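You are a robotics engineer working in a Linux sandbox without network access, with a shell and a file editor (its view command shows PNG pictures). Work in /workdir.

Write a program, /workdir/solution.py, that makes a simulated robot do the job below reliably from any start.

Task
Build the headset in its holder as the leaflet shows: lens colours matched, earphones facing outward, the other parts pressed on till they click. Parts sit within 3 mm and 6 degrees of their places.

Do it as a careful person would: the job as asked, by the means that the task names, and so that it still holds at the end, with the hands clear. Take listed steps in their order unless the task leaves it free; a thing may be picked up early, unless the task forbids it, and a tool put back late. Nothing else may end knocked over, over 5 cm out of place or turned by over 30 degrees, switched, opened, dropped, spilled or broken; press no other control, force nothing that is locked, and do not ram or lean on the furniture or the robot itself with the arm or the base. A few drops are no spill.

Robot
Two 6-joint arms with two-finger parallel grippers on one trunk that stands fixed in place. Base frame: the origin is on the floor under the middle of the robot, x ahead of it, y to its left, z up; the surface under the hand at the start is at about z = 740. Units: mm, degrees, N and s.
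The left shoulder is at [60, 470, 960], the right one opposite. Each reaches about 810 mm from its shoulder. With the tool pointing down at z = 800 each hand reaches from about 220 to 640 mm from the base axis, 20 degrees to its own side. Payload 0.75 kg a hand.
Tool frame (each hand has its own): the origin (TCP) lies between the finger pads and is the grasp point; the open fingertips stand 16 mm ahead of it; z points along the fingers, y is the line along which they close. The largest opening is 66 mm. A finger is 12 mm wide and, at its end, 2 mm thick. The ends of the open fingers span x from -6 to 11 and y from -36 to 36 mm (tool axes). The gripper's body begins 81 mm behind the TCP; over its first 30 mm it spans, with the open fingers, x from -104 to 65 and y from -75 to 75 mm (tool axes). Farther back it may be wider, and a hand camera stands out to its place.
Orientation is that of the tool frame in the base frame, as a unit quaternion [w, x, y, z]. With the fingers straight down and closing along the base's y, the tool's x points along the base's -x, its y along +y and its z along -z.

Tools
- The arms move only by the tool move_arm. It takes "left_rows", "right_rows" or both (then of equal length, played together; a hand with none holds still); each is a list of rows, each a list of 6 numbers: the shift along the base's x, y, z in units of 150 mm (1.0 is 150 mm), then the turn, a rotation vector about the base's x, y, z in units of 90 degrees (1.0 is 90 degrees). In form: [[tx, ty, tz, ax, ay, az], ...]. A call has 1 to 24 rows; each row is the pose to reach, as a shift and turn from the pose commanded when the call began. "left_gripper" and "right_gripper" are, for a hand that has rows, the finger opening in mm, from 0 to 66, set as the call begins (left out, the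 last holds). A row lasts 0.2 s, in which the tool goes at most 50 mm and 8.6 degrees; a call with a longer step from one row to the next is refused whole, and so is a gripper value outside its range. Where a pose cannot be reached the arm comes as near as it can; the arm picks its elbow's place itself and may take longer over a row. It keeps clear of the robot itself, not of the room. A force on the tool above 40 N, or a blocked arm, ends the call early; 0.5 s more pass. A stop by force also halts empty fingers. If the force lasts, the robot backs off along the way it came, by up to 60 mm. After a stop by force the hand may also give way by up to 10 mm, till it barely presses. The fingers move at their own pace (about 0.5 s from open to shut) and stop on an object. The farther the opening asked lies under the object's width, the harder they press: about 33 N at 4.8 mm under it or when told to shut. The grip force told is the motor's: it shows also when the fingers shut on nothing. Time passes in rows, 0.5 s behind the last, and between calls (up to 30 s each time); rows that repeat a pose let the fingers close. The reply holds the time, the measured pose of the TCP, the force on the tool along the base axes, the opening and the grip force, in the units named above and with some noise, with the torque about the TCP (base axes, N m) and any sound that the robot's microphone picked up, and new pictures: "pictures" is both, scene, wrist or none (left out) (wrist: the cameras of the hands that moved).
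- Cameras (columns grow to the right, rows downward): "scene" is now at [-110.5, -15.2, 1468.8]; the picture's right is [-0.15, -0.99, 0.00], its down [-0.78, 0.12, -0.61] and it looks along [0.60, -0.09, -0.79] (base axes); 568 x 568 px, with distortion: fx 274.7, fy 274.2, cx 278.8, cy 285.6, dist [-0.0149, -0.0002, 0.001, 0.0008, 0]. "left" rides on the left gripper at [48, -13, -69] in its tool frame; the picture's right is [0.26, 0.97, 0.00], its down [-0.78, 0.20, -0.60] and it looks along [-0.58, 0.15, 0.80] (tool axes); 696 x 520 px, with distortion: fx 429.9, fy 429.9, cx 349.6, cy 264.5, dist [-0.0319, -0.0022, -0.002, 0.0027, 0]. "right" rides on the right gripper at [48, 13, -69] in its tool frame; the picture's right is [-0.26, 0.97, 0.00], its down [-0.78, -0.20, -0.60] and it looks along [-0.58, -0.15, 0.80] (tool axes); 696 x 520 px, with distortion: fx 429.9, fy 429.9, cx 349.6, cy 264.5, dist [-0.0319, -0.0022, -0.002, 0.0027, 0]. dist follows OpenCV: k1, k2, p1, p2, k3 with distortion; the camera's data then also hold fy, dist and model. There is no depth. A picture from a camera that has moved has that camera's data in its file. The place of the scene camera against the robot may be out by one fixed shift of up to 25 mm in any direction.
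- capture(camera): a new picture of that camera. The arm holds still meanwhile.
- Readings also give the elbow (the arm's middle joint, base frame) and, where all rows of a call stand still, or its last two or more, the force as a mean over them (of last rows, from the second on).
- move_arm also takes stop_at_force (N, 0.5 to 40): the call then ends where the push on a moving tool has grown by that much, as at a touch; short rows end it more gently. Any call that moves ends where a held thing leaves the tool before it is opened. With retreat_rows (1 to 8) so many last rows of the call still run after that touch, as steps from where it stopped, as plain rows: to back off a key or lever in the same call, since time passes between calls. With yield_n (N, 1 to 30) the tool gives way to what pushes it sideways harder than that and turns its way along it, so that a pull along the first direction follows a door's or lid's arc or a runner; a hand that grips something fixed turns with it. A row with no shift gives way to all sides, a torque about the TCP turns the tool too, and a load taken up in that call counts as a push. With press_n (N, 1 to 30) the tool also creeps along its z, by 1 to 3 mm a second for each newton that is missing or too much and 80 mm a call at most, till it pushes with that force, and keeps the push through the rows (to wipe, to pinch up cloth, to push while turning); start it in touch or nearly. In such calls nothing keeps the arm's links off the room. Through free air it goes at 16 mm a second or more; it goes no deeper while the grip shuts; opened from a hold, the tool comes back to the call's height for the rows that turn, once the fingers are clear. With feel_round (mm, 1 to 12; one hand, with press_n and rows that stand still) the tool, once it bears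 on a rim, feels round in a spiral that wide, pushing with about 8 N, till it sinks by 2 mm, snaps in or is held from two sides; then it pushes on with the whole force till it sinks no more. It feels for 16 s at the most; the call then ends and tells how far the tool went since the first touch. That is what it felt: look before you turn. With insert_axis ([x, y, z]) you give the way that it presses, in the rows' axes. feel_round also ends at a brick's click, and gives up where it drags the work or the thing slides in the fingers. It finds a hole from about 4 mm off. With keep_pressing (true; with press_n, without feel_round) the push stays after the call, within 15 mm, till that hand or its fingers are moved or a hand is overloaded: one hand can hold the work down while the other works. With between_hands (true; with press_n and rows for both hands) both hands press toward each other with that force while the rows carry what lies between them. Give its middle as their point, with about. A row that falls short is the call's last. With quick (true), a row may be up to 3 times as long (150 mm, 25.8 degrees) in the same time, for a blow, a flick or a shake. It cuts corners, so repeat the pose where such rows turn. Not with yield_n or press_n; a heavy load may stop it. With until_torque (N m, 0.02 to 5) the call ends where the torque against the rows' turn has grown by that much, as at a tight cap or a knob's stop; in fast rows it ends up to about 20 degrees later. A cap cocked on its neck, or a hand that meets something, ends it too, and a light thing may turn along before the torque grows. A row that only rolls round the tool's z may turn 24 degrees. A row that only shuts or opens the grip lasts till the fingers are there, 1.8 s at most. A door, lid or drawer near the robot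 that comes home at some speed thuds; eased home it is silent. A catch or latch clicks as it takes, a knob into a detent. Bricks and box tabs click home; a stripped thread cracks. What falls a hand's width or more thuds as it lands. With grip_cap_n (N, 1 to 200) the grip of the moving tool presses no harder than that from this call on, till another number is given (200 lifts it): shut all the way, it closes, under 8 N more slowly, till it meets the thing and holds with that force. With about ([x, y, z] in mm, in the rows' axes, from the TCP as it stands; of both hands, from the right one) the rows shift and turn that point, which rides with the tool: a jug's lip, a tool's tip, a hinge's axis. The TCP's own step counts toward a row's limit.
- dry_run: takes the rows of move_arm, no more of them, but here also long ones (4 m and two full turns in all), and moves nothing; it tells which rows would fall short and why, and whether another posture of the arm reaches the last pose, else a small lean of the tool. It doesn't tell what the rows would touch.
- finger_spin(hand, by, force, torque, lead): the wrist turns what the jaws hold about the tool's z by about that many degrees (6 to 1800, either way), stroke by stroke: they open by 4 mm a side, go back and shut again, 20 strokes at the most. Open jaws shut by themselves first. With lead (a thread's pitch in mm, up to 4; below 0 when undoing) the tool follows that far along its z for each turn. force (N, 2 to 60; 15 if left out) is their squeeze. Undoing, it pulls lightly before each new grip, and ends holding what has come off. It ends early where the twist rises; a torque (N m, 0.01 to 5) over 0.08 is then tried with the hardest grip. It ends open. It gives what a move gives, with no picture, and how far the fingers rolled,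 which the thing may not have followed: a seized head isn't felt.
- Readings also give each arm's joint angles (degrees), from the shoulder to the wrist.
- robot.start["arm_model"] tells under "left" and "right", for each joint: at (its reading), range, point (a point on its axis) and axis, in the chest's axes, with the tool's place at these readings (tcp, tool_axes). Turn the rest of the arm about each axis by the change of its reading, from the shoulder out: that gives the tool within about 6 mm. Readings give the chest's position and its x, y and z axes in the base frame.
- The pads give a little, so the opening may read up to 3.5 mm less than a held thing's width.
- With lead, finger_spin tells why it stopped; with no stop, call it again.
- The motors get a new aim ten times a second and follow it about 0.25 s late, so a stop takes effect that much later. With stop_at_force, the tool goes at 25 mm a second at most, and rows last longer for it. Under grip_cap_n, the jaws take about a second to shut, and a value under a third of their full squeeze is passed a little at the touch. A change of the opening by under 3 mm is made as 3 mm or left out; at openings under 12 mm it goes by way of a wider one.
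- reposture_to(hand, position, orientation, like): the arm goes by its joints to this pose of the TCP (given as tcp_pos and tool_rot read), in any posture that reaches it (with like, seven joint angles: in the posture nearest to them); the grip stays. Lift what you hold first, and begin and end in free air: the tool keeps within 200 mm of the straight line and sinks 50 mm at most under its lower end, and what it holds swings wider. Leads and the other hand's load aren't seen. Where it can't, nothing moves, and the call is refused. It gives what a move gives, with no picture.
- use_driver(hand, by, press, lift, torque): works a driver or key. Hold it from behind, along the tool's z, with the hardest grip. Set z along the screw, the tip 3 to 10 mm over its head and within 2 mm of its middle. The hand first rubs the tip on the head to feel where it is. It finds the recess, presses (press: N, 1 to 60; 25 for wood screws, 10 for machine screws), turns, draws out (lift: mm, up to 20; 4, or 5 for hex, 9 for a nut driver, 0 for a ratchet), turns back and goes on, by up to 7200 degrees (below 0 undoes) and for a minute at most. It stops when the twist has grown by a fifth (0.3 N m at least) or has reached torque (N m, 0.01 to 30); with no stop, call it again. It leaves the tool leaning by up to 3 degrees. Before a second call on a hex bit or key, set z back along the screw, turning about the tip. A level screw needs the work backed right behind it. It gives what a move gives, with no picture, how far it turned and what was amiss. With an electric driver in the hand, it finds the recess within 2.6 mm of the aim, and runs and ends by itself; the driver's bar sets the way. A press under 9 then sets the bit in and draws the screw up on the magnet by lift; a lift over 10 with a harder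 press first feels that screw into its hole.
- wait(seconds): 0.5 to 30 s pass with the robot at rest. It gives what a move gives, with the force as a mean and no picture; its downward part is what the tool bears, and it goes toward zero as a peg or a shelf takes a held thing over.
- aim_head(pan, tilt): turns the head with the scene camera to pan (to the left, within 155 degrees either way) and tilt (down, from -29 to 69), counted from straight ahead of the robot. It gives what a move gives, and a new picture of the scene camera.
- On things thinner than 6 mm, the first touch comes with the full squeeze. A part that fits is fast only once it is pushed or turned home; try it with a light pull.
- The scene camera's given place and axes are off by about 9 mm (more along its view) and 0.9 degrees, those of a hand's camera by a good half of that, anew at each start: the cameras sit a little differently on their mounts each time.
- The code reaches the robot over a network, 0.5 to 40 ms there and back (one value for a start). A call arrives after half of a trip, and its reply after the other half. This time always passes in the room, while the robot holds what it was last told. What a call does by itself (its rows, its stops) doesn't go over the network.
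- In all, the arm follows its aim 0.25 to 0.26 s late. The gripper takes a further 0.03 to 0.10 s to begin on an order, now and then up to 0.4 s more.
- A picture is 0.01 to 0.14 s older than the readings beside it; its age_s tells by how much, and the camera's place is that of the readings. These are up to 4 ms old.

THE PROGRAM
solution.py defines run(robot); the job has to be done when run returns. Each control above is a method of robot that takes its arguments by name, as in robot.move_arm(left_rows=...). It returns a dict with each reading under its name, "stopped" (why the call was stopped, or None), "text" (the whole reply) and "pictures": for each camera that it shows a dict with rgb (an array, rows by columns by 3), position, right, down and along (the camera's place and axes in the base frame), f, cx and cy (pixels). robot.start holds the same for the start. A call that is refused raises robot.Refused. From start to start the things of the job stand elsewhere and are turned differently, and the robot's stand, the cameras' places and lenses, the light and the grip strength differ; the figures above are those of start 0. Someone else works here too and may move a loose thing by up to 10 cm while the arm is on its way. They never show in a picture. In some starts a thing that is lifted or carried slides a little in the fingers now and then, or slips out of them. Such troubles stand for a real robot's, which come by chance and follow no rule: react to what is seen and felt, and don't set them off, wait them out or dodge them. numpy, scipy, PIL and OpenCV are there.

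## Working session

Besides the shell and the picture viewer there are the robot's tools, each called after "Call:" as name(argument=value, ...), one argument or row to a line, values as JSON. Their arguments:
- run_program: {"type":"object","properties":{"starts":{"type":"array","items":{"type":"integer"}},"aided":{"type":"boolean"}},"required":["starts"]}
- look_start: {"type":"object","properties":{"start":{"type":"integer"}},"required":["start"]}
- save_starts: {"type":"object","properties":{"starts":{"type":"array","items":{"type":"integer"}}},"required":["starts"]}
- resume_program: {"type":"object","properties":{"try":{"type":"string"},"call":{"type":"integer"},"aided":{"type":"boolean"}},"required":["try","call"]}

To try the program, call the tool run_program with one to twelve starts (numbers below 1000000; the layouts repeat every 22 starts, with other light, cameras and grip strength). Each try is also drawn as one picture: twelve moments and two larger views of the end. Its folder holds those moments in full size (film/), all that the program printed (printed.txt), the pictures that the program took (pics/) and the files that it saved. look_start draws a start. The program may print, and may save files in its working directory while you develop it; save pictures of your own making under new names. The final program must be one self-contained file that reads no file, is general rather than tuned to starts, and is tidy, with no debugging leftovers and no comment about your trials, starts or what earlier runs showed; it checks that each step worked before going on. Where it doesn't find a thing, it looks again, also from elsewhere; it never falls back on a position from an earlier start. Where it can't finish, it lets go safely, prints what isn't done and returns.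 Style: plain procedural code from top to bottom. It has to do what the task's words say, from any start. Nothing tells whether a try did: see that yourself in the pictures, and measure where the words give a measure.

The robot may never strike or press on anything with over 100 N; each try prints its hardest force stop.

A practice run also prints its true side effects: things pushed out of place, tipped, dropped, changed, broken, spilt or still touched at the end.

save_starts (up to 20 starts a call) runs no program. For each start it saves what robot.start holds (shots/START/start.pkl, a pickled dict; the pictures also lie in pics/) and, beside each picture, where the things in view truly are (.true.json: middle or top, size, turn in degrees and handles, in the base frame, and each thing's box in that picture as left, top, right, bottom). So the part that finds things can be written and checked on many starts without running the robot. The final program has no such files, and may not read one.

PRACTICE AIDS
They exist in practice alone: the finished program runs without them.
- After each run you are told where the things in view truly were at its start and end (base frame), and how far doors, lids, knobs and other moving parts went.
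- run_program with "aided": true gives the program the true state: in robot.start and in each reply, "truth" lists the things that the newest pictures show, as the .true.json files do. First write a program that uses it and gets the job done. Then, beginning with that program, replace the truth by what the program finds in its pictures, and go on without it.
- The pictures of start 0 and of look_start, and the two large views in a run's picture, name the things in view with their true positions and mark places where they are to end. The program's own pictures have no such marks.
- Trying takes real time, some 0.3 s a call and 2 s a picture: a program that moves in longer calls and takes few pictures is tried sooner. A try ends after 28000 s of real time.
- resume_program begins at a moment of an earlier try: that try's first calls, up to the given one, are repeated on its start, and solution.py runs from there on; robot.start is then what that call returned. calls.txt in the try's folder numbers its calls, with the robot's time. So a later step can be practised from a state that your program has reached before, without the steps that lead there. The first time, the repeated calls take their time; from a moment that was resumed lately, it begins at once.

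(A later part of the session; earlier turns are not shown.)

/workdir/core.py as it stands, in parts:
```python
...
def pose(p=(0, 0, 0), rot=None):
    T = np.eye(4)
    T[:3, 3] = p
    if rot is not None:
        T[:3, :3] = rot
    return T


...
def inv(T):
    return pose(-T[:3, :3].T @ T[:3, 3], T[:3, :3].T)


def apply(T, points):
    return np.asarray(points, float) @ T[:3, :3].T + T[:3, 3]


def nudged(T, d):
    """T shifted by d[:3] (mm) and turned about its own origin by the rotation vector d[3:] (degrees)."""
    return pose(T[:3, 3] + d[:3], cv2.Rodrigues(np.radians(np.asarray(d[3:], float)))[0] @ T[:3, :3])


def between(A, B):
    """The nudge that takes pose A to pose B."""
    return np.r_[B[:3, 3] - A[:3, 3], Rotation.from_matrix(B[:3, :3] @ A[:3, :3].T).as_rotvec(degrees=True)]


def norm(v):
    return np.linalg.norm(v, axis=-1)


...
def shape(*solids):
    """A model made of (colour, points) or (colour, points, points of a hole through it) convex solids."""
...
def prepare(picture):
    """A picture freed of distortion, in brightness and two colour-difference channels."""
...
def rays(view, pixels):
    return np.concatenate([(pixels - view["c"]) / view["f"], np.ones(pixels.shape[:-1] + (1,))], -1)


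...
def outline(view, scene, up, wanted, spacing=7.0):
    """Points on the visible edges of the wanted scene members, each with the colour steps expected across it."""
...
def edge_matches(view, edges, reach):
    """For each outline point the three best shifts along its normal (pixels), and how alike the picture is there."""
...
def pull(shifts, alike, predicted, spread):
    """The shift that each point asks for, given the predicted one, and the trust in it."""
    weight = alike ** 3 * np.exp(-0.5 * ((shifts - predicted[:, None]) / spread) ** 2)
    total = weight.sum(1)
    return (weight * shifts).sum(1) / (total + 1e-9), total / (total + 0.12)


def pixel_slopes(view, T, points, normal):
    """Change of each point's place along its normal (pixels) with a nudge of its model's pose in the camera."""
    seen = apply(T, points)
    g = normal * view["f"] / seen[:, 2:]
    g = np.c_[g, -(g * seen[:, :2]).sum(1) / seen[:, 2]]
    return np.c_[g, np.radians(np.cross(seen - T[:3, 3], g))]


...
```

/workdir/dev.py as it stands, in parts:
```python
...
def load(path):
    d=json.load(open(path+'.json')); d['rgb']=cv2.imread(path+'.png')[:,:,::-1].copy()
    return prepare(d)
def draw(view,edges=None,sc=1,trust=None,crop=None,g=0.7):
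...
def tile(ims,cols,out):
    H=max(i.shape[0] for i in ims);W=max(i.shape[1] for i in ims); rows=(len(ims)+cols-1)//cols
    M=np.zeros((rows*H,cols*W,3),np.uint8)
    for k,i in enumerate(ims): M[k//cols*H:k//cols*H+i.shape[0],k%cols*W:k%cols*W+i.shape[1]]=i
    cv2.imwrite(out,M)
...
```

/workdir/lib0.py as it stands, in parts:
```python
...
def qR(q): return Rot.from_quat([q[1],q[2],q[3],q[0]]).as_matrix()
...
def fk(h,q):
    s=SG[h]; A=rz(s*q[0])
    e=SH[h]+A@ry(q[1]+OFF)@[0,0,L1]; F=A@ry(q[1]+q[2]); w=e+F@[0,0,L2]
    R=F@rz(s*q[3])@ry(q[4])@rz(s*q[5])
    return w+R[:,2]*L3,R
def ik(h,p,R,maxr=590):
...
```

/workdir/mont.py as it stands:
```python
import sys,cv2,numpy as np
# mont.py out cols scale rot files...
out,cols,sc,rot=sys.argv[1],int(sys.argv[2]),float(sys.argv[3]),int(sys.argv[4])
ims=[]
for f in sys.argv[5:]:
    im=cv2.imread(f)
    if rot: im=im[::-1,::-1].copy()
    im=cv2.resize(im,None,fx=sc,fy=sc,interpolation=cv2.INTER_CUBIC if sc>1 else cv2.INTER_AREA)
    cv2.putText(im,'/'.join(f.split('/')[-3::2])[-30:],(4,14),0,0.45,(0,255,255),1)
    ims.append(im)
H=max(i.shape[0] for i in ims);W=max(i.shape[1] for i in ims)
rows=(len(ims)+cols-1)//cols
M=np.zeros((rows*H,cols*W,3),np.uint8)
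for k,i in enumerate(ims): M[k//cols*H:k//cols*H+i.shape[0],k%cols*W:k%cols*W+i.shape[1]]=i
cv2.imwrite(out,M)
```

Call:
run_program(
  starts=[5],
  aided=true,
)

```text
start 5: the program ran to its end; ended at 345 s after 154 calls; force stops 0; side effects: none; picture: runs/006_start5/film.png
truly, at the start (base frame, mm): earphone middle [375.0, -43.0, 758.0], turned 154.0 degrees; earphone middle [367.0, -173.0, 758.0], turned -44.0 degrees; nose guard middle [307.0, -122.0, 747.0], turned -11.0 degrees; blue lens barrel middle [370.0, 371.0, 753.0], turned -30.0 degrees; orange lens barrel middle [347.0, 32.0, 753.0], turned -158.0 degrees; blue lens ring middle [291.0, 147.0, 745.0], turned 145.0 degrees; orange lens ring middle [381.0, 109.0, 745.0], turned -156.0 degrees; face cushion middle [416.0, 259.0, 759.0], turned 169.0 degrees; strap arm middle [417.0, -143.0, 808.0], turned 0.0 degrees; strap arm middle [477.0, -143.0, 808.0], turned 0.0 degrees; head band middle [567.0, -194.0, 761.0], turned -92.0 degrees; strap dial middle [300.0, -193.0, 747.0], turned -138.0 degrees; headset body middle [497.0, 35.0, 777.0], turned -90.0 degrees
truly, at the end (base frame, mm): earphone middle [375.0, -43.0, 758.0], turned 154.0 degrees; earphone middle [367.0, -173.0, 758.0], turned -44.0 degrees; nose guard middle [307.0, -122.0, 747.0], turned -11.0 degrees; blue lens barrel middle [370.0, 371.0, 753.0], turned -30.0 degrees; orange lens barrel middle [347.0, 32.0, 753.0], turned -158.0 degrees; blue lens ring middle [291.0, 147.0, 745.0], turned 145.0 degrees; orange lens ring middle [381.0, 109.0, 745.0], turned -156.0 degrees; face cushion middle [416.0, 259.0, 759.0], turned 169.0 degrees; strap arm middle [417.0, -143.0, 808.0], turned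 0.0 degrees; strap arm middle [477.0, -143.0, 808.0], turned 0.0 degrees; head band middle [567.0, -194.0, 761.0], turned -92.0 degrees; strap dial middle [300.0, -193.0, 747.0], turned -138.0 degrees; short divider middle [557.0, -530.0, 766.0], turned -90.0 degrees; headset body middle [497.0, 35.0, 777.0], turned -90.0 degrees; short divider middle [597.0, -530.0, 766.0], turned -90.0 degrees
7, -0.8] stop None t 280.6
right to [470. -22. 975.] err [  1.6  -2.8 -11.3] [-2.8  2.3 -1.5] F [4.7, 6.5, -0.6] stop None t 290.5
right to [498.  40. 972.] err [ 0.2 -2.3 -3.3] [-2.6  1.3 -1. ] F [-8.2, -10.8, -1.7] stop None t 292.0
right to [ 452.  -33. 1001.] err [ -1.9   2.  -10.2] [-2.7  1.4 -1. ] F [4.2, 7.5, -1.1] stop None t 293.7
right to [432. -37. 957.] err [ 0.9 -1.9  5.8] [-1.4  0.3 -1.7] F [0.0, -0.4, 2.4] stop None t 295.0
right to [ 452.  -33. 1001.] err [ -4.   -1.6 -15.1] [-3.5  1.7 -0.8] F [0.5, 0.2, -1.5] stop None t 296.3
right to [ 440.  -25. 1027.] err [  1.2  -2.9 -14.9] [-3.2  1.9 -1.4] F [1.7, 0.9, -3.1] stop None t 297.4
right to [ 452.  -33. 1001.] err [-0.9  0.5  3.5] [-1.8  0.4 -1. ] F [0.5, -0.2, 2.8] stop None t 298.6
right to [413. -73. 965.] err [-3.3  0.2  0.5] [0.2 1.5 0.7] F [-6.5, -7.3, -1.8] stop None t 303.9
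right to [453. -27. 994.] err [  2.2  -2.5 -10. ] [-2.7  1.8 -1.4] F [5.5, 6.3, -1.0] stop None t 309.1
right to [468. -41. 975.] err [-0.5 -5.4 -1. ] [-2.3  2.  -0.8] F [-3.7, -6.6, 1.0] stop None t 310.8
right to [456. -48. 983.] err [ 0.6 -0.7 -9. ] [-2.7  2.4 -0.9] F [6.0, 6.5, -0.4] stop None t 311.9
right to [468. -41. 975.] err [-3.6 -2.5 -0.1] [-2.2  1.8 -1. ] F [-3.4, -3.5, 0.8] stop None t 313.0
right to [473. -74. 971.] err [-2.5  2.  -9. ] [-2.8  2.4 -0.2] F [4.4, 6.5, -1.4] stop None t 314.3
right to [468. -41. 975.] err [-1.6 -4.6 -1.8] [-2.3  1.9 -1.3] F [-3.5, -5.6, 0.3] stop None t 315.6
right to [517. -40. 982.] err [-3.7  0.3 -2.9] [-2.1  2.1 -0.3] F [-8.8, -8.8, -2.5] stop None t 317.4
right to [510. -11. 995.] err [  1.6  -1.4 -14.5] [-3.   2.1 -1.5] F [7.0, 8.4, -0.2] stop None t 319.3
right to [299. -46. 930.] err [ 2.2 -2.5 -3.6] [-0.3  0.2  0. ] F [3.8, 5.8, -0.8] stop None t 325.8
right to [273. -37. 920.] err [-0.1 -5.6  2.3] [ 0.1 -0.3  0.1] F [-1.0, -3.7, 0.5] stop None t 327.1
right to [299. -46. 930.] err [-3.3 -1.4 -4.6] [-0.4  0.7  0.2] F [2.5, 5.8, -0.5] stop None t 328.4
right to [323. -56. 941.] err [-3.5 -1.2 -5.1] [-0.3  0.4  0.5] F [3.2, 7.0, -0.4] stop None t 329.5
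right to [299. -46. 930.] err [-1.6 -5.2  1.7] [ 0.3  0.  -0.3] F [-4.3, -6.2, -1.4] stop None t 330.6
right to [496.  16. 989.] err [-4.4  1.5 -3.2] [-2.2  1.4 -0.8] F [-8.3, -11.3, -3.1] stop None t 337.3
right to [ 535. -120.  947.] err [ -0.7   0.8 -12.9] [-1.8  3.2  0.7] F [10.1, 8.2, -0.4] stop None t 340.4
right to [ 300. -330. 1000.] err [-0.4  0.5  5.5] [0.7 0.  0.2] F [4.8, 2.7, 1.6] stop None t 344.5
```

```bash
cd /workdir; cd runs/006_start5/pics; ls *.png | head -16 | tr '\n' ' '; python3 ../../../mont.py ../../../v/a.png 3 0.72 0 $(ls *.png | sed -n 4,15p); cd /workdir; python3 - <<'E'
from lib0 import *
np.set_printoptions(precision=2,suppress=True,linewidth=170)
def jac(h,q):
    p,R=fk(h,q); J=[]
    for i in range(6):
        d=np.zeros(6); d[i]=1e-3; p2,R2=fk(h,q+d)
        J.append(np.r_[(p2-p)/1000,Rot.from_matrix(R2@R.T).as_rotvec()]/np.radians(1e-3))
    return np.array(J).T
for run in ('005_start0','006_start5'):
  L=pickle.load(open(f'runs/{run}/log.pkl','rb'))
  if run[2]=='5': L=L[:-9]
  for h in ('left','right'):
    E=[];T=[];G=[]
    for hh,p,R,r in L:
        if hh!=h or 'short' in r['text']: continue
        q=np.delete(r[h+'_joint angles'],2); qc=ik(h,p,R,605)
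        qm=ik(h,np.array(r[h+'_tcp_pos']),qR(r[h+'_tool_rot']),605.9)
        J=jac(h,q); E.append(qc-q); T.append(J.T@np.r_[r[h+'_ft_force'],r[h+'_ft_torque']])
        G.append(J[2])
    if len(E)<10: continue
    E,T,G=map(np.array,(E,T,G))
    print(run,h,len(E))
    for j in range(6):
        A=np.c_[T[:,j],G[:,j],np.ones(len(E))]; c=np.linalg.lstsq(A,E[:,j],rcond=None)[0]
        print(j,'deg/Nm,deg/m,const',c,'res',np.std(E[:,j]-A@c).round(2),'err pct',np.percentile(E[:,j],[5,25,50,75,95]),'tau',np.percentile(T[:,j],[5,25,50,75,95]))
E
```

```text
000_left.png 000_right.png 000_scene.png 003_right.png 005_right.png 006_right.png 007_right.png 010_left.png 011_left.png 013_left.png 014_left.png 020_left.png 022_left.png 025_left.png 027_left.png 029_left.png 005_start0 right 80
0 deg/Nm,deg/m,const [-2.83e-01  1.14e+10  5.82e-03] res 0.33 err pct [-0.45 -0.21 -0.06  0.17  0.69] tau [-0.43 -0.18 -0.01  0.27  0.49]
1 deg/Nm,deg/m,const [-0.43  4.32  1.59] res 0.89 err pct [-2.5  -1.03 -0.35  0.5   1.14] tau [-1.44 -0.72  0.44  1.25  1.64]
2 deg/Nm,deg/m,const [-0.22 -5.19 -1.32] res 1.16 err pct [-1.89 -0.82 -0.1   0.63  2.18] tau [-2.5  -1.02  0.85  1.27  2.83]
3 deg/Nm,deg/m,const [ -1.72 -26.55   0.08] res 0.83 err pct [-1.3  -0.7   0.1   0.93  1.3 ] tau [-0.19 -0.08 -0.01  0.13  0.22]
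4 deg/Nm,deg/m,const [ 0.02 -1.42 -0.82] res 1.29 err pct [-3.01 -1.7  -0.66  0.17  1.03] tau [-1.74 -0.28 -0.02  0.32  1.95]
5 deg/Nm,deg/m,const [-1.37e+00 -4.08e+10  5.10e-02] res 0.77 err pct [-0.95 -0.48 -0.04  0.4   1.27] tau [-0.09 -0.05 -0.    0.06  0.1 ]
006_start5 left 69
0 deg/Nm,deg/m,const [-2.01e-02 -3.49e+10  7.25e-02] res 0.39 err pct [-0.63 -0.29  0.11  0.33  0.65] tau [-0.93 -0.36 -0.05  0.29  0.92]
1 deg/Nm,deg/m,const [-0.22  3.83  1.15] res 0.81 err pct [-2.19 -1.48 -0.93 -0.13  0.43] tau [-1.08 -0.49  0.04  0.94  1.81]
2 deg/Nm,deg/m,const [-0.16 -3.8  -0.6 ] res 0.94 err pct [-0.83  0.1   0.52  1.2   2.05] tau [-2.55 -1.29 -0.52  1.1   2.66]
3 deg/Nm,deg/m,const [-1.37 22.77 -0.16] res 2.23 err pct [-3.5  -1.01 -0.59  1.17  6.12] tau [-0.2  -0.08 -0.03  0.1   0.27]
4 deg/Nm,deg/m,const [-0.03  7.95 -1.03] res 1.08 err pct [-3.12 -2.02 -0.97 -0.26  0.43] tau [-2.12 -1.09 -0.12  0.53  2.23]
5 deg/Nm,deg/m,const [ 6.83e+00 -1.57e+10 -4.42e-01] res 2.42 err pct [-6.19 -0.41  0.17  0.7   3.29] tau [-0.1  -0.05 -0.01  0.05  0.09]
006_start5 right 69
0 deg/Nm,deg/m,const [-6.45e-02 -1.47e+10 -8.44e-02] res 0.42 err pct [-0.73 -0.42 -0.13  0.22  0.48] tau [-0.99 -0.3   0.03  0.48  1.3 ]
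1 deg/Nm,deg/m,const [-0.55  6.05  2.74] res 0.94 err pct [-2.82 -1.52 -0.51  0.03  1.46] tau [-1.28 -0.26  0.42  0.89  1.81]
2 deg/Nm,deg/m,const [-0.07 -6.94 -1.12] res 1.49 err pct [-0.79  0.26  1.07  2.32  3.99] tau [-2.02 -1.41  0.27  1.45  2.63]
3 deg/Nm,deg/m,const [ 0.85 34.05  0.1 ] res 2.29 err pct [-4.96 -2.46 -0.7  -0.16  4.64] tau [-0.34 -0.13  0.03  0.16  0.32]
4 deg/Nm,deg/m,const [-0.07 16.52 -1.38] res 1.6 err pct [-4.76 -3.73 -2.07 -0.37  0.41] tau [-1.73 -1.08 -0.01  1.06  2.24]
5 deg/Nm,deg/m,const [7.55e+00 6.36e+10 6.17e-01] res 3.28 err pct [-4.68  0.14  0.81  2.72  5.21] tau [-0.1  -0.04 -0.    0.05  0.1 ]
```

View /workdir/v/a.png

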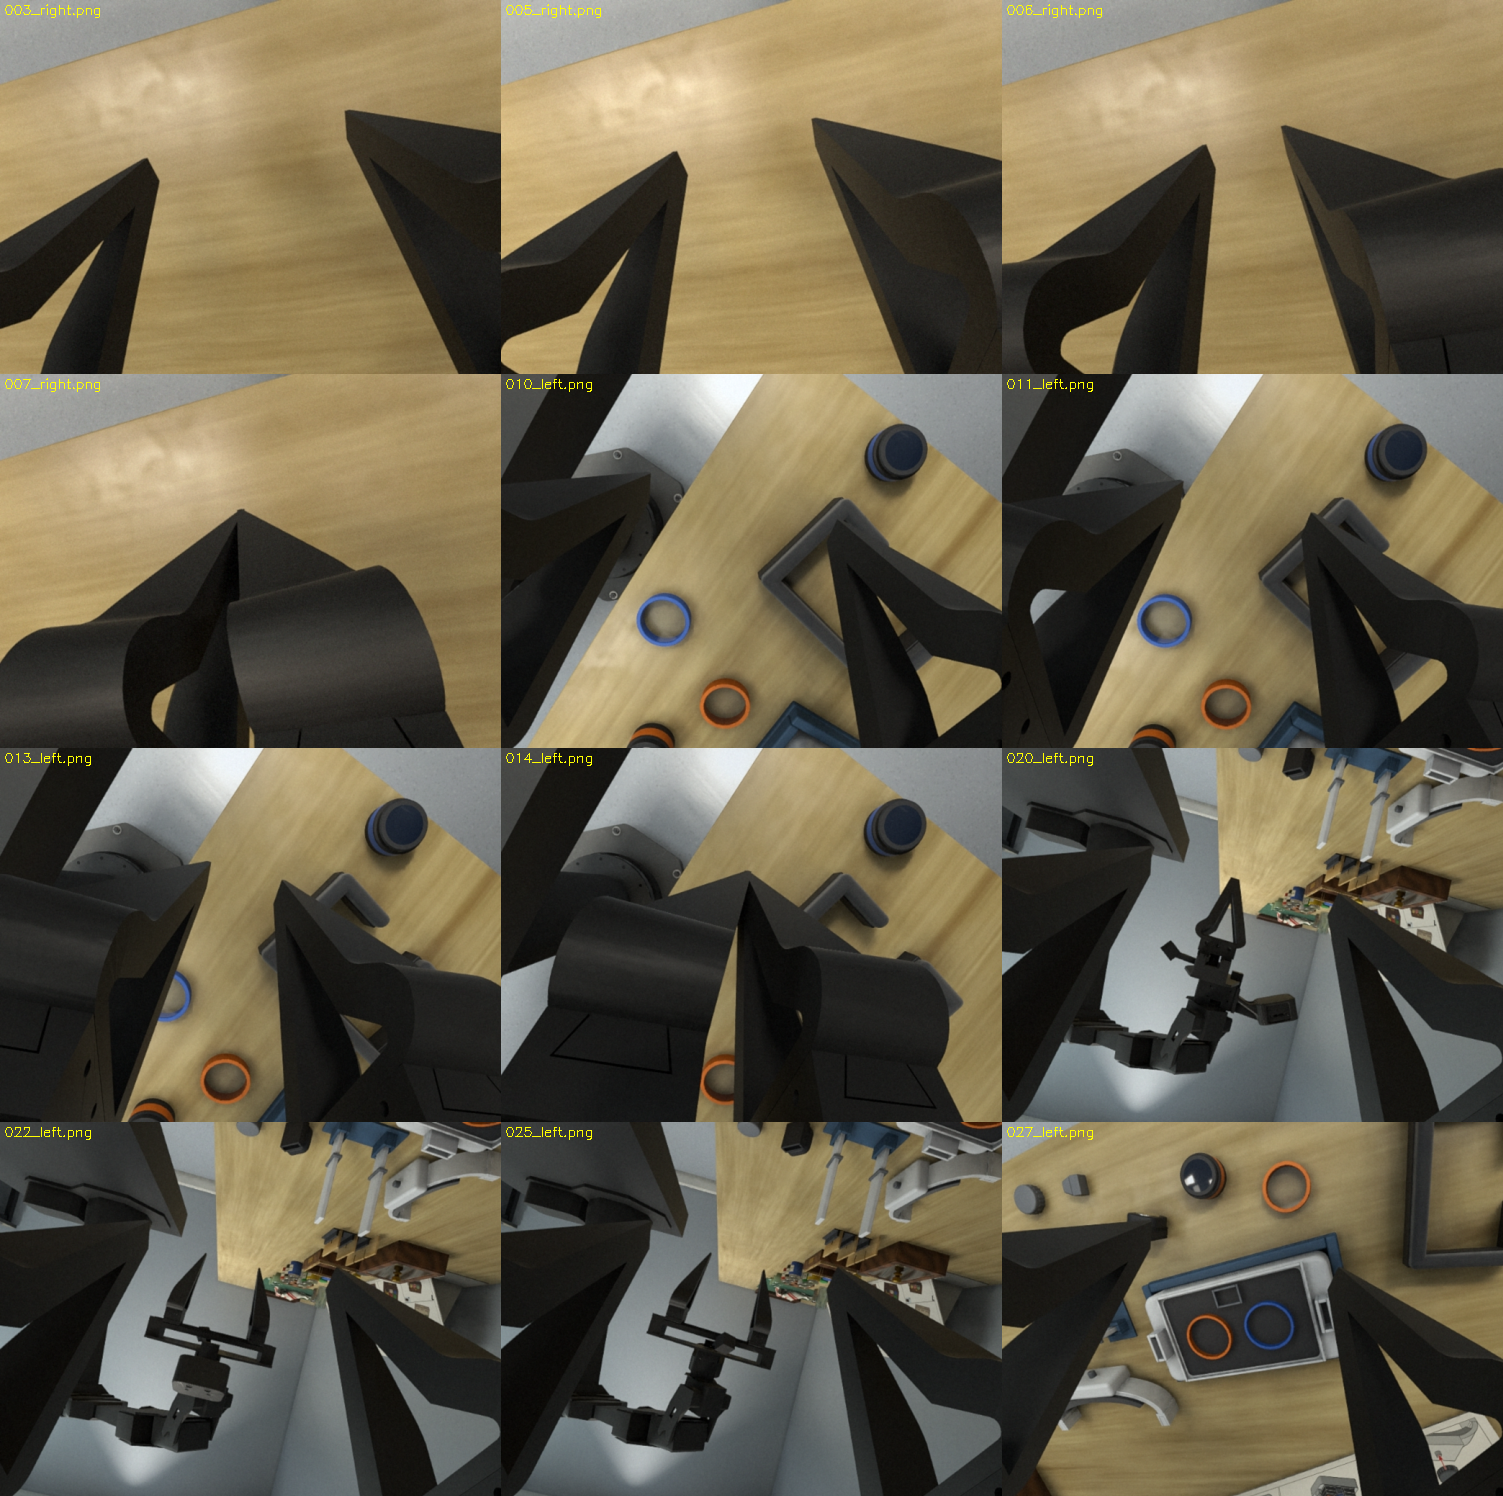

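```bash
cd /workdir; python3 - <<'E'
from dev import *
ims=[]
for k in ('020','022'):
    v=load(f'runs/006_start5/pics/{k}_left'); ims.append(draw(v,sc=2.8,crop=((305,290),250),g=0.5))
tile(ims,2,'v/a.png')
L=pickle.load(open('runs/006_start5/log.pkl','rb'))
from lib0 import qR
for h,p,R,r in L[3:8]+L[8:13]:
    if r.get('pictures'):
        v=prepare(r['pictures'][h]); T=pose(r[h+'_tcp_pos'],qR(r[h+'_tool_rot'])); M=inv(T)@v['told']
        print(h,r[h+'_gripper_width'],M[:3,3],M[:3,:3].T.ravel().round(3).tolist())
# tip corners (undistorted by hand): right camera
L=[l for l in L if l[3].get('pictures') and l[0]=='right'][:4]
r=L[0][3]; v=prepare(r['pictures']['right']); M=inv(pose(r['right_tcp_pos'],qR(r['right_tool_rot'])))@v['told']
def tri(pts,sgn):
    A=[];b=[]
    for w,px in pts:
        d=M[:3,:3]@rays(v,np.array(px)/0.72); d/=norm(d); P=np.eye(3)-np.outer(d,d); o=M[:3,3]-[0,sgn*w/2,0]
        A.append(P); b.append(P@o)
    return np.linalg.lstsq(np.vstack(A),np.concatenate(b),rcond=None)[0]
print('tip +x',tri([(66,(148,158)),(45,(177,151)),(25,(205,144)),(0,(240,135))],-1))
print('tip -x',tri([(66,(159,181)),(45,(187,174)),(25,(213,168))],-1))
print('tip +x R',tri([(66,(346,111)),(45,(311,119)),(25,(280,127)),(0,(241,135))],1))
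print('hole apex',tri([(66,(134,206)),(45,(165,197)),(25,(196,189))],-1))
print('neck',tri([(45,(2,263)),(25,(58,247)),(0,(98,245))],-1))
E
```

```text
right 65.9 [ 49.38  13.06 -69.27] [-0.255, 0.967, 0.001, -0.775, -0.204, -0.598, -0.578, -0.153, 0.802]
right 44.9 [ 48.79  13.12 -69.2 ] [-0.257, 0.967, -0.001, -0.776, -0.206, -0.596, -0.576, -0.152, 0.803]
right 25.1 [ 48.83  13.12 -69.29] [-0.257, 0.966, -0.001, -0.776, -0.207, -0.596, -0.576, -0.152, 0.803]
right 0.0 [ 48.81  13.05 -69.28] [-0.256, 0.967, -0.001, -0.776, -0.206, -0.597, -0.577, -0.152, 0.802]
left 65.9 [ 46.56 -12.68 -68.42] [0.255, 0.967, -0.001, -0.776, 0.205, -0.596, -0.576, 0.153, 0.803]
left 44.9 [ 46.29 -12.65 -68.76] [0.256, 0.967, -0.001, -0.776, 0.205, -0.596, -0.576, 0.154, 0.803]
left 25.1 [ 46.48 -12.79 -68.63] [0.257, 0.966, 0.001, -0.776, 0.207, -0.596, -0.576, 0.153, 0.803]
left 0.0 [ 46.22 -12.64 -68.32] [0.255, 0.967, -0.0, -0.777, 0.205, -0.596, -0.576, 0.152, 0.803]
tip +x [ 5.7  -2.32 22.82]
tip -x [-3.5  -2.28 21.83]
tip +x R [ 6.6  -1.74 20.55]
hole apex [ 0.65 -4.26  4.1 ]
neck [ 13.99 -26.35 -26.62]
```

View /workdir/v/a.png

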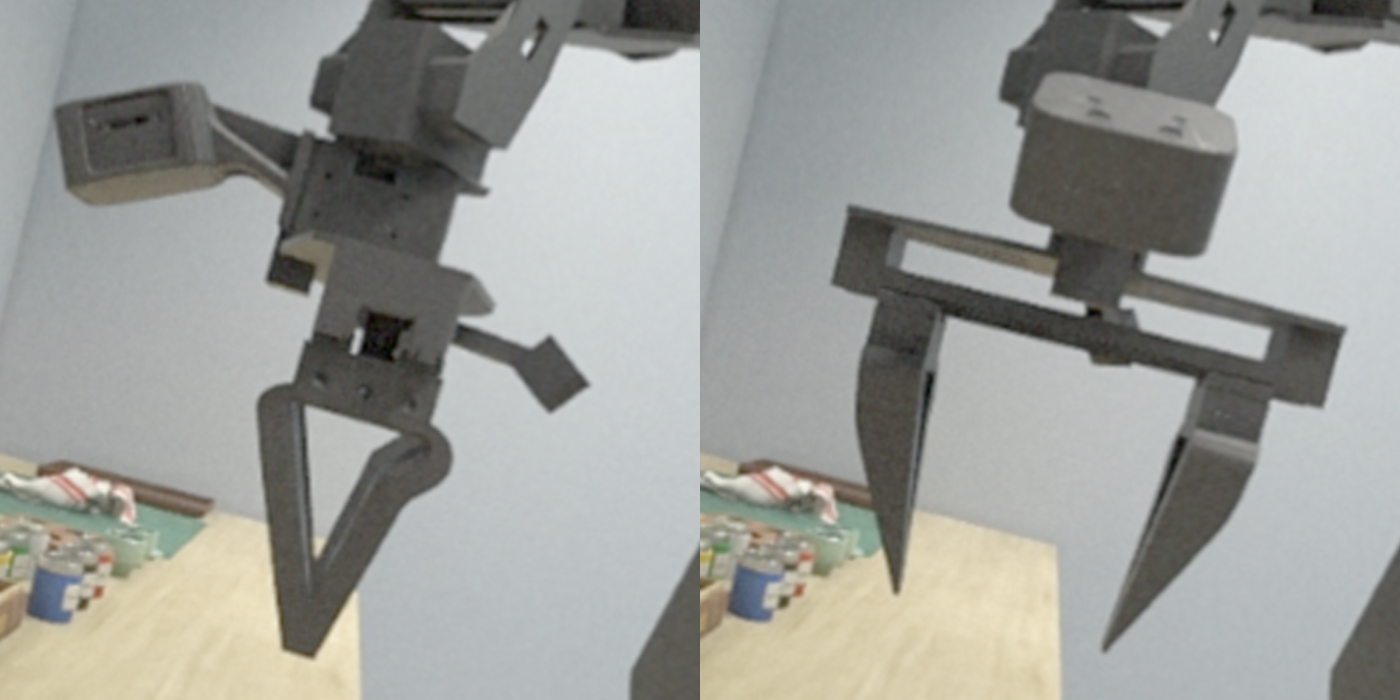

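```bash
cd /workdir; cat > ba.py <<'E'
"""dev: bundle adjustment of model dimensions. views: dict(view, cam=key, items=[(model fn, pose key or None, local pose, use)])"""
from dev import *
def allpts(sol): return np.vstack([p for s in sol for p in s[1:]])
def bundle(views,poses,priors,P,free,iters=((12,6),(8,3),(5,1.5),(4,1.0)),verbose=True,spacing=7.):
    keys=[k for k in priors]; N=len(free)+6*len(keys); off={k:len(free)+6*i for i,k in enumerate(keys)}
    P0=dict(P); mean={k:priors[k][0] for k in keys}
    for reach,spread in iters:
        cache={}
        def get(fn):
            if fn not in cache:
                sol=fn(P); V=allpts(sol); m=shape(*sol)
                dV=np.array([(allpts(fn({**P,k:P[k]+0.01}))-V)/0.01 for k in free]).reshape(len(free),len(V),3)
                E=m['edges']; ia=norm(E[:,None,0]-V).argmin(1); ib=norm(E[:,None,1]-V).argmin(1)
                cache[fn]=(m,dV,ia,ib)
            return cache[fn]
        rows=[]
        for w in views:
            C=poses[w['cam']]; Tw=[(poses[k] if k else np.eye(4))@L for fn,k,L,use in w['items']]
            scene=[(get(it[0])[0],inv(C)@T) for it,T in zip(w['items'],Tw)]+w.get('mask',[])
            up=C[2,:3]; ed=outline(w['view'],scene,up,[i for i,it in enumerate(w['items']) if it[3]],spacing)
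            sh,al=edge_matches(w['view'],ed,reach); J=np.zeros((len(sh),N))
            for i,(fn,k,L,use) in enumerate(w['items']):
                s=ed['owner']==i
                if not s.any(): continue
                m,dV,ia,ib=get(fn); T=scene[i][1]; pts=ed['points'][s]
                g=pixel_slopes(w['view'],T,pts,ed['normal'][s]); gw=g[:,:3]@C[:3,:3].T; X=apply(Tw[i],pts)
                if w['cam'] in off: J[s,off[w['cam']]:off[w['cam']]+6]-=np.c_[gw,np.radians(np.cross(X-C[:3,3],gw))]
                if k in off: J[s,off[k]:off[k]+6]+=np.c_[gw,np.radians(np.cross(X-poses[k][:3,3],gw))]
                a,b=m['edges'][:,0],m['edges'][:,1]; t=np.clip(((pts[:,None]-a)*(b-a)).sum(2)/((b-a)**2).sum(1),0,1)
                e=norm(a+t[...,None]*(b-a)-pts[:,None]).argmin(1); t=t[np.arange(len(e)),e]
                dp=dV[:,ia[e]]*(1-t)[:,None]+dV[:,ib[e]]*t[:,None]
                J[s,:len(free)]=np.einsum('knc,nc->nk',dp,g[:,:3]@T[:3,:3])
            cols=np.flatnonzero(np.abs(J).sum(0)); rows.append((J[:,cols],cols,sh,al)); w['edges']=ed; w['scene']=scene
        W=np.r_[[1/free[k]**2 for k in free],np.concatenate([1/np.array(priors[k][1],float)**2 for k in keys])]
        x0=np.r_[[P0[k]-P[k] for k in free],np.concatenate([between(poses[k],mean[k]) for k in keys])]
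        x=np.zeros(N)
        for sp in np.geomspace(spread*2,spread,5):
            H=np.diag(W); g=W*x0
            for w,(J,cols,sh,al) in zip(views,rows):
                s,t=pull(sh,al,J@x[cols],sp); w['trust']=t; w['res']=s-J@x[cols]; t=t/(2*sp)**2*w.get('w',1)
                H[np.ix_(cols,cols)]+=J.T@(J*t[:,None]); g[cols]+=J.T@(t*s)
            x=np.linalg.solve(H,g)
        for i,k in enumerate(free): P[k]+=x[i]
        for k in keys: poses[k]=nudged(poses[k],x[off[k]:off[k]+6])
        if verbose: print('trust',np.mean([w['trust'].mean() for w in views]).round(2),'rms',np.mean([np.sqrt((w['trust']*w['res']**2).sum()/w['trust'].sum()) for w in views]).round(2))
    sd=np.sqrt(np.diag(np.linalg.inv(H)))
    if verbose: print(', '.join(f'{k}={P[k]:.2f}({sd[i]:.2f})' for i,k in enumerate(free)))
    return P
E
cat > fit_finger.py <<'E'
from ba import *
from lib0 import qR
BLK=(30,30,30)
def wedge(P): return np.array([(x,y,P['tz']) for x in (P['tx0'],P['tx1']) for y in (P['ty0'],P['ty1'])]+[(x,y,-28) for x in (P['bx0'],P['bx1']) for y in (P['by0'],P['by1'])])
def base(P): return np.array([(P['kx']+P['kr']*np.cos(t),y,P['kz']+P['kr']*np.sin(t)) for t in np.radians(np.arange(-30,130,15)) for y in (P['ky0'],P['ky1'])]+[(x,y,z) for x,z in ((P['bx0'],-28),(-26,-50),(-18,-70),(18,-70)) for y in (P['ky0'],P['ky1'])])
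fp=lambda P:[(BLK,wedge(P)),(BLK,base(P))]
fm=lambda P:[(BLK,wedge(P)*[1,-1,1]),(BLK,base(P)*[1,-1,1])]
P=dict(tz=17,tx0=-4,tx1=5,ty0=0.5,ty1=2.2,bx0=-18,bx1=17,by0=1,by1=22,kx=19,kz=-42,kr=9,ky0=1,ky1=23)
views=[];poses={};pri={}
def add(r,h,key):
    v=prepare(r['pictures'][h]); M=inv(pose(r[h+'_tcp_pos'],qR(r[h+'_tool_rot'])))@v['told']
    v['ycc']=v['ycc']; w=r[h+'_gripper_width']/2
    if key not in poses: poses[key]=M; pri[key]=(M.copy(),[3,3,3,.4,.4,.4])
    views.append(dict(view=v,cam=key,items=[(fp,None,pose([0,w,0]),1),(fm,None,pose([0,-w,0]),1)],h=h))
L=pickle.load(open('runs/006_start5/log.pkl','rb'))
for h,p,R,r in L[3:13]:
    if r.get('pictures'): add(r,h,(5,h)); views[-1]['w']=5
for s in range(40):
    r=pickle.load(open(f'shots/{s}/start.pkl','rb'))
    for h in ('left','right'): add(r,h,(s,h))
bundle(views,poses,pri,P,{k:.3 for k in P},iters=((40,16),(25,8)),spacing=14)
bundle(views,poses,pri,P,{k:5 for k in P},iters=((20,6),(12,3),(8,2),(5,1.5),(4,1)),spacing=14)
D=np.array([between(pri[k][0],poses[k]) for k in pri]); print(D.mean(0),D.std(0),np.abs(D).max(0))
print(np.array([pri[k][0][:3,3] for k in pri if k[1]=='left']).std(0))
tile([draw(w['view'],w['edges'],1,w['trust']) for w in [views[i] for i in (1,3,6,7)]],2,'v/a.png')
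pickle.dump((P,{k:poses[k] for k in pri}),open('finger.pkl','wb'))
E
time python3 fit_finger.py
```

```text
trust 0.63 rms 9.94
trust 0.53 rms 5.68
tz=17.39(0.27), tx0=-3.89(0.25), tx1=5.74(0.19), ty0=0.48(0.13), ty1=2.35(0.27), bx0=-16.13(0.22), bx1=16.18(0.16), by0=1.39(0.10), by1=21.50(0.24), kx=17.99(0.23), kz=-42.63(0.21), kr=7.99(0.21), ky0=2.41(0.10), ky1=23.18(0.18)
trust 0.5 rms 4.29
trust 0.4 rms 2.35
trust 0.35 rms 1.62
trust 0.33 rms 1.21
trust 0.29 rms 0.8
tz=14.14(0.13), tx0=-3.14(0.19), tx1=6.78(0.19), ty0=-0.75(0.04), ty1=1.03(0.10), bx0=-16.93(0.19), bx1=14.78(0.18), by0=2.79(0.04), by1=21.40(0.08), kx=9.33(0.22), kz=-50.64(0.20), kr=16.33(0.24), ky0=3.50(0.03), ky1=24.46(0.08)
[-1.58  0.28 -3.52 -0.04 -0.08  0.05] [3.39 2.61 2.77 0.24 0.22 0.51] [ 8.84  7.14 10.19  0.67  0.73  1.52]
[0.77 0.49 0.45]
real	0m6.034s
user	0m5.189s
sys	0m1.121s
```

View /workdir/v/a.png

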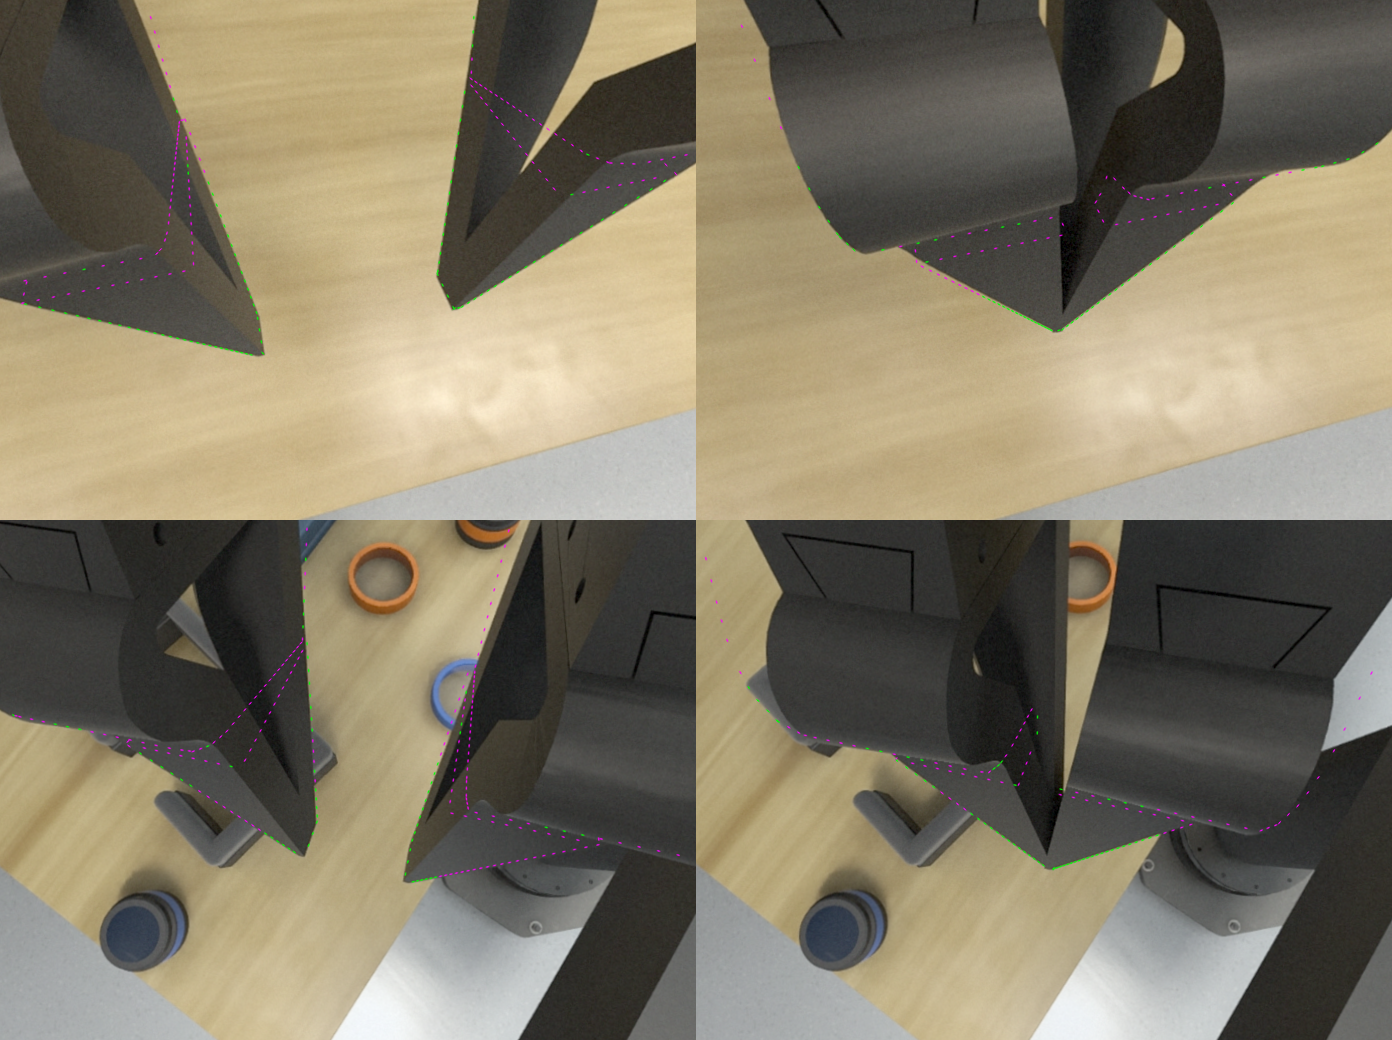

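```bash
cd /workdir; python3 - <<'E'
s=open('fit_finger.py').read()
s=s.replace("BLK=(30,30,30)","BLK=(11,11,11)")
s=s.replace("""def base(P): return np.array([(P['kx']+P['kr']*np.cos(t),y,P['kz']+P['kr']*np.sin(t)) for t in np.radians(np.arange(-30,130,15)) for y in (P['ky0'],P['ky1'])]+[(x,y,z) for x,z in ((P['bx0'],-28),(-26,-50),(-18,-70),(18,-70)) for y in (P['ky0'],P['ky1'])])""",
"""def inner(P,z): return P['ty0']+(P['by0']-P['ty0'])*(z-P['tz'])/(-28-P['tz'])
def base(P):
    prof=[(P['kx']+P['kr']*np.cos(t),P['kz']+P['kr']*np.sin(t)) for t in np.radians(np.arange(-30,130,15))]+[(P['bx0'],-28),(P['bx0']+(P['bx0']-P['tx0'])*22/(28+P['tz']),-50),(-18,-70),(P['cx'],-70)]
    return np.array([(x,inner(P,z)+y,z) for x,z in prof for y in (0,P['th'])])""")
s=s.replace("P=dict(tz=17,tx0=-4,tx1=5,ty0=0.5,ty1=2.2,bx0=-18,bx1=17,by0=1,by1=22,kx=19,kz=-42,kr=9,ky0=1,ky1=23)","P=dict(tz=17,tx0=-3,tx1=7,ty0=-0.75,ty1=1.1,bx0=-16,bx1=16,by0=3,by1=22,kx=18,kz=-42,kr=8,th=21,cx=18)")
s=s.replace("bundle(views,poses,pri,P,{k:.3 for k in P},iters=((40,16),(25,8)),spacing=14)","bundle(views,poses,pri,P,{k:.1 for k in P},iters=((50,25),(40,16),(30,10),(25,8)),spacing=14)")
s=s.replace("iters=((20,6),(12,3),(8,2),(5,1.5),(4,1))","iters=((30,10),(20,6),(12,3),(8,2),(5,1.5),(5,1.5),(4,1))")
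open('fit_finger.py','w').write(s)
E
python3 fit_finger.py
```

```text
trust 0.77 rms 9.77
trust 0.76 rms 6.83
trust 0.73 rms 4.66
trust 0.72 rms 3.72
tz=16.99(0.10), tx0=-2.89(0.10), tx1=7.13(0.09), ty0=-0.54(0.07), ty1=1.15(0.10), bx0=-16.11(0.09), bx1=16.22(0.09), by0=3.01(0.07), by1=22.09(0.10), kx=17.79(0.09), kz=-42.16(0.10), kr=7.74(0.09), th=20.93(0.09), cx=17.99(0.10)
trust 0.74 rms 4.3
trust 0.72 rms 2.43
trust 0.68 rms 1.01
trust 0.66 rms 0.64
trust 0.65 rms 0.48
trust 0.65 rms 0.47
trust 0.64 rms 0.35
tz=15.37(0.15), tx0=-0.46(0.34), tx1=9.53(0.34), ty0=-0.34(0.04), ty1=0.93(0.10), bx0=-15.77(0.34), bx1=18.42(0.33), by0=3.80(0.03), by1=19.40(0.10), kx=18.84(0.38), kz=-49.42(0.16), kr=9.42(0.16), th=18.65(0.08), cx=8.31(0.55)
[ 0.03  0.32  0.48 -0.02 -0.    0.01] [4.08 3.38 5.27 0.23 0.2  0.3 ] [ 8.95  7.81 13.36  0.63  0.47  0.96]
[0.77 0.49 0.45]
```

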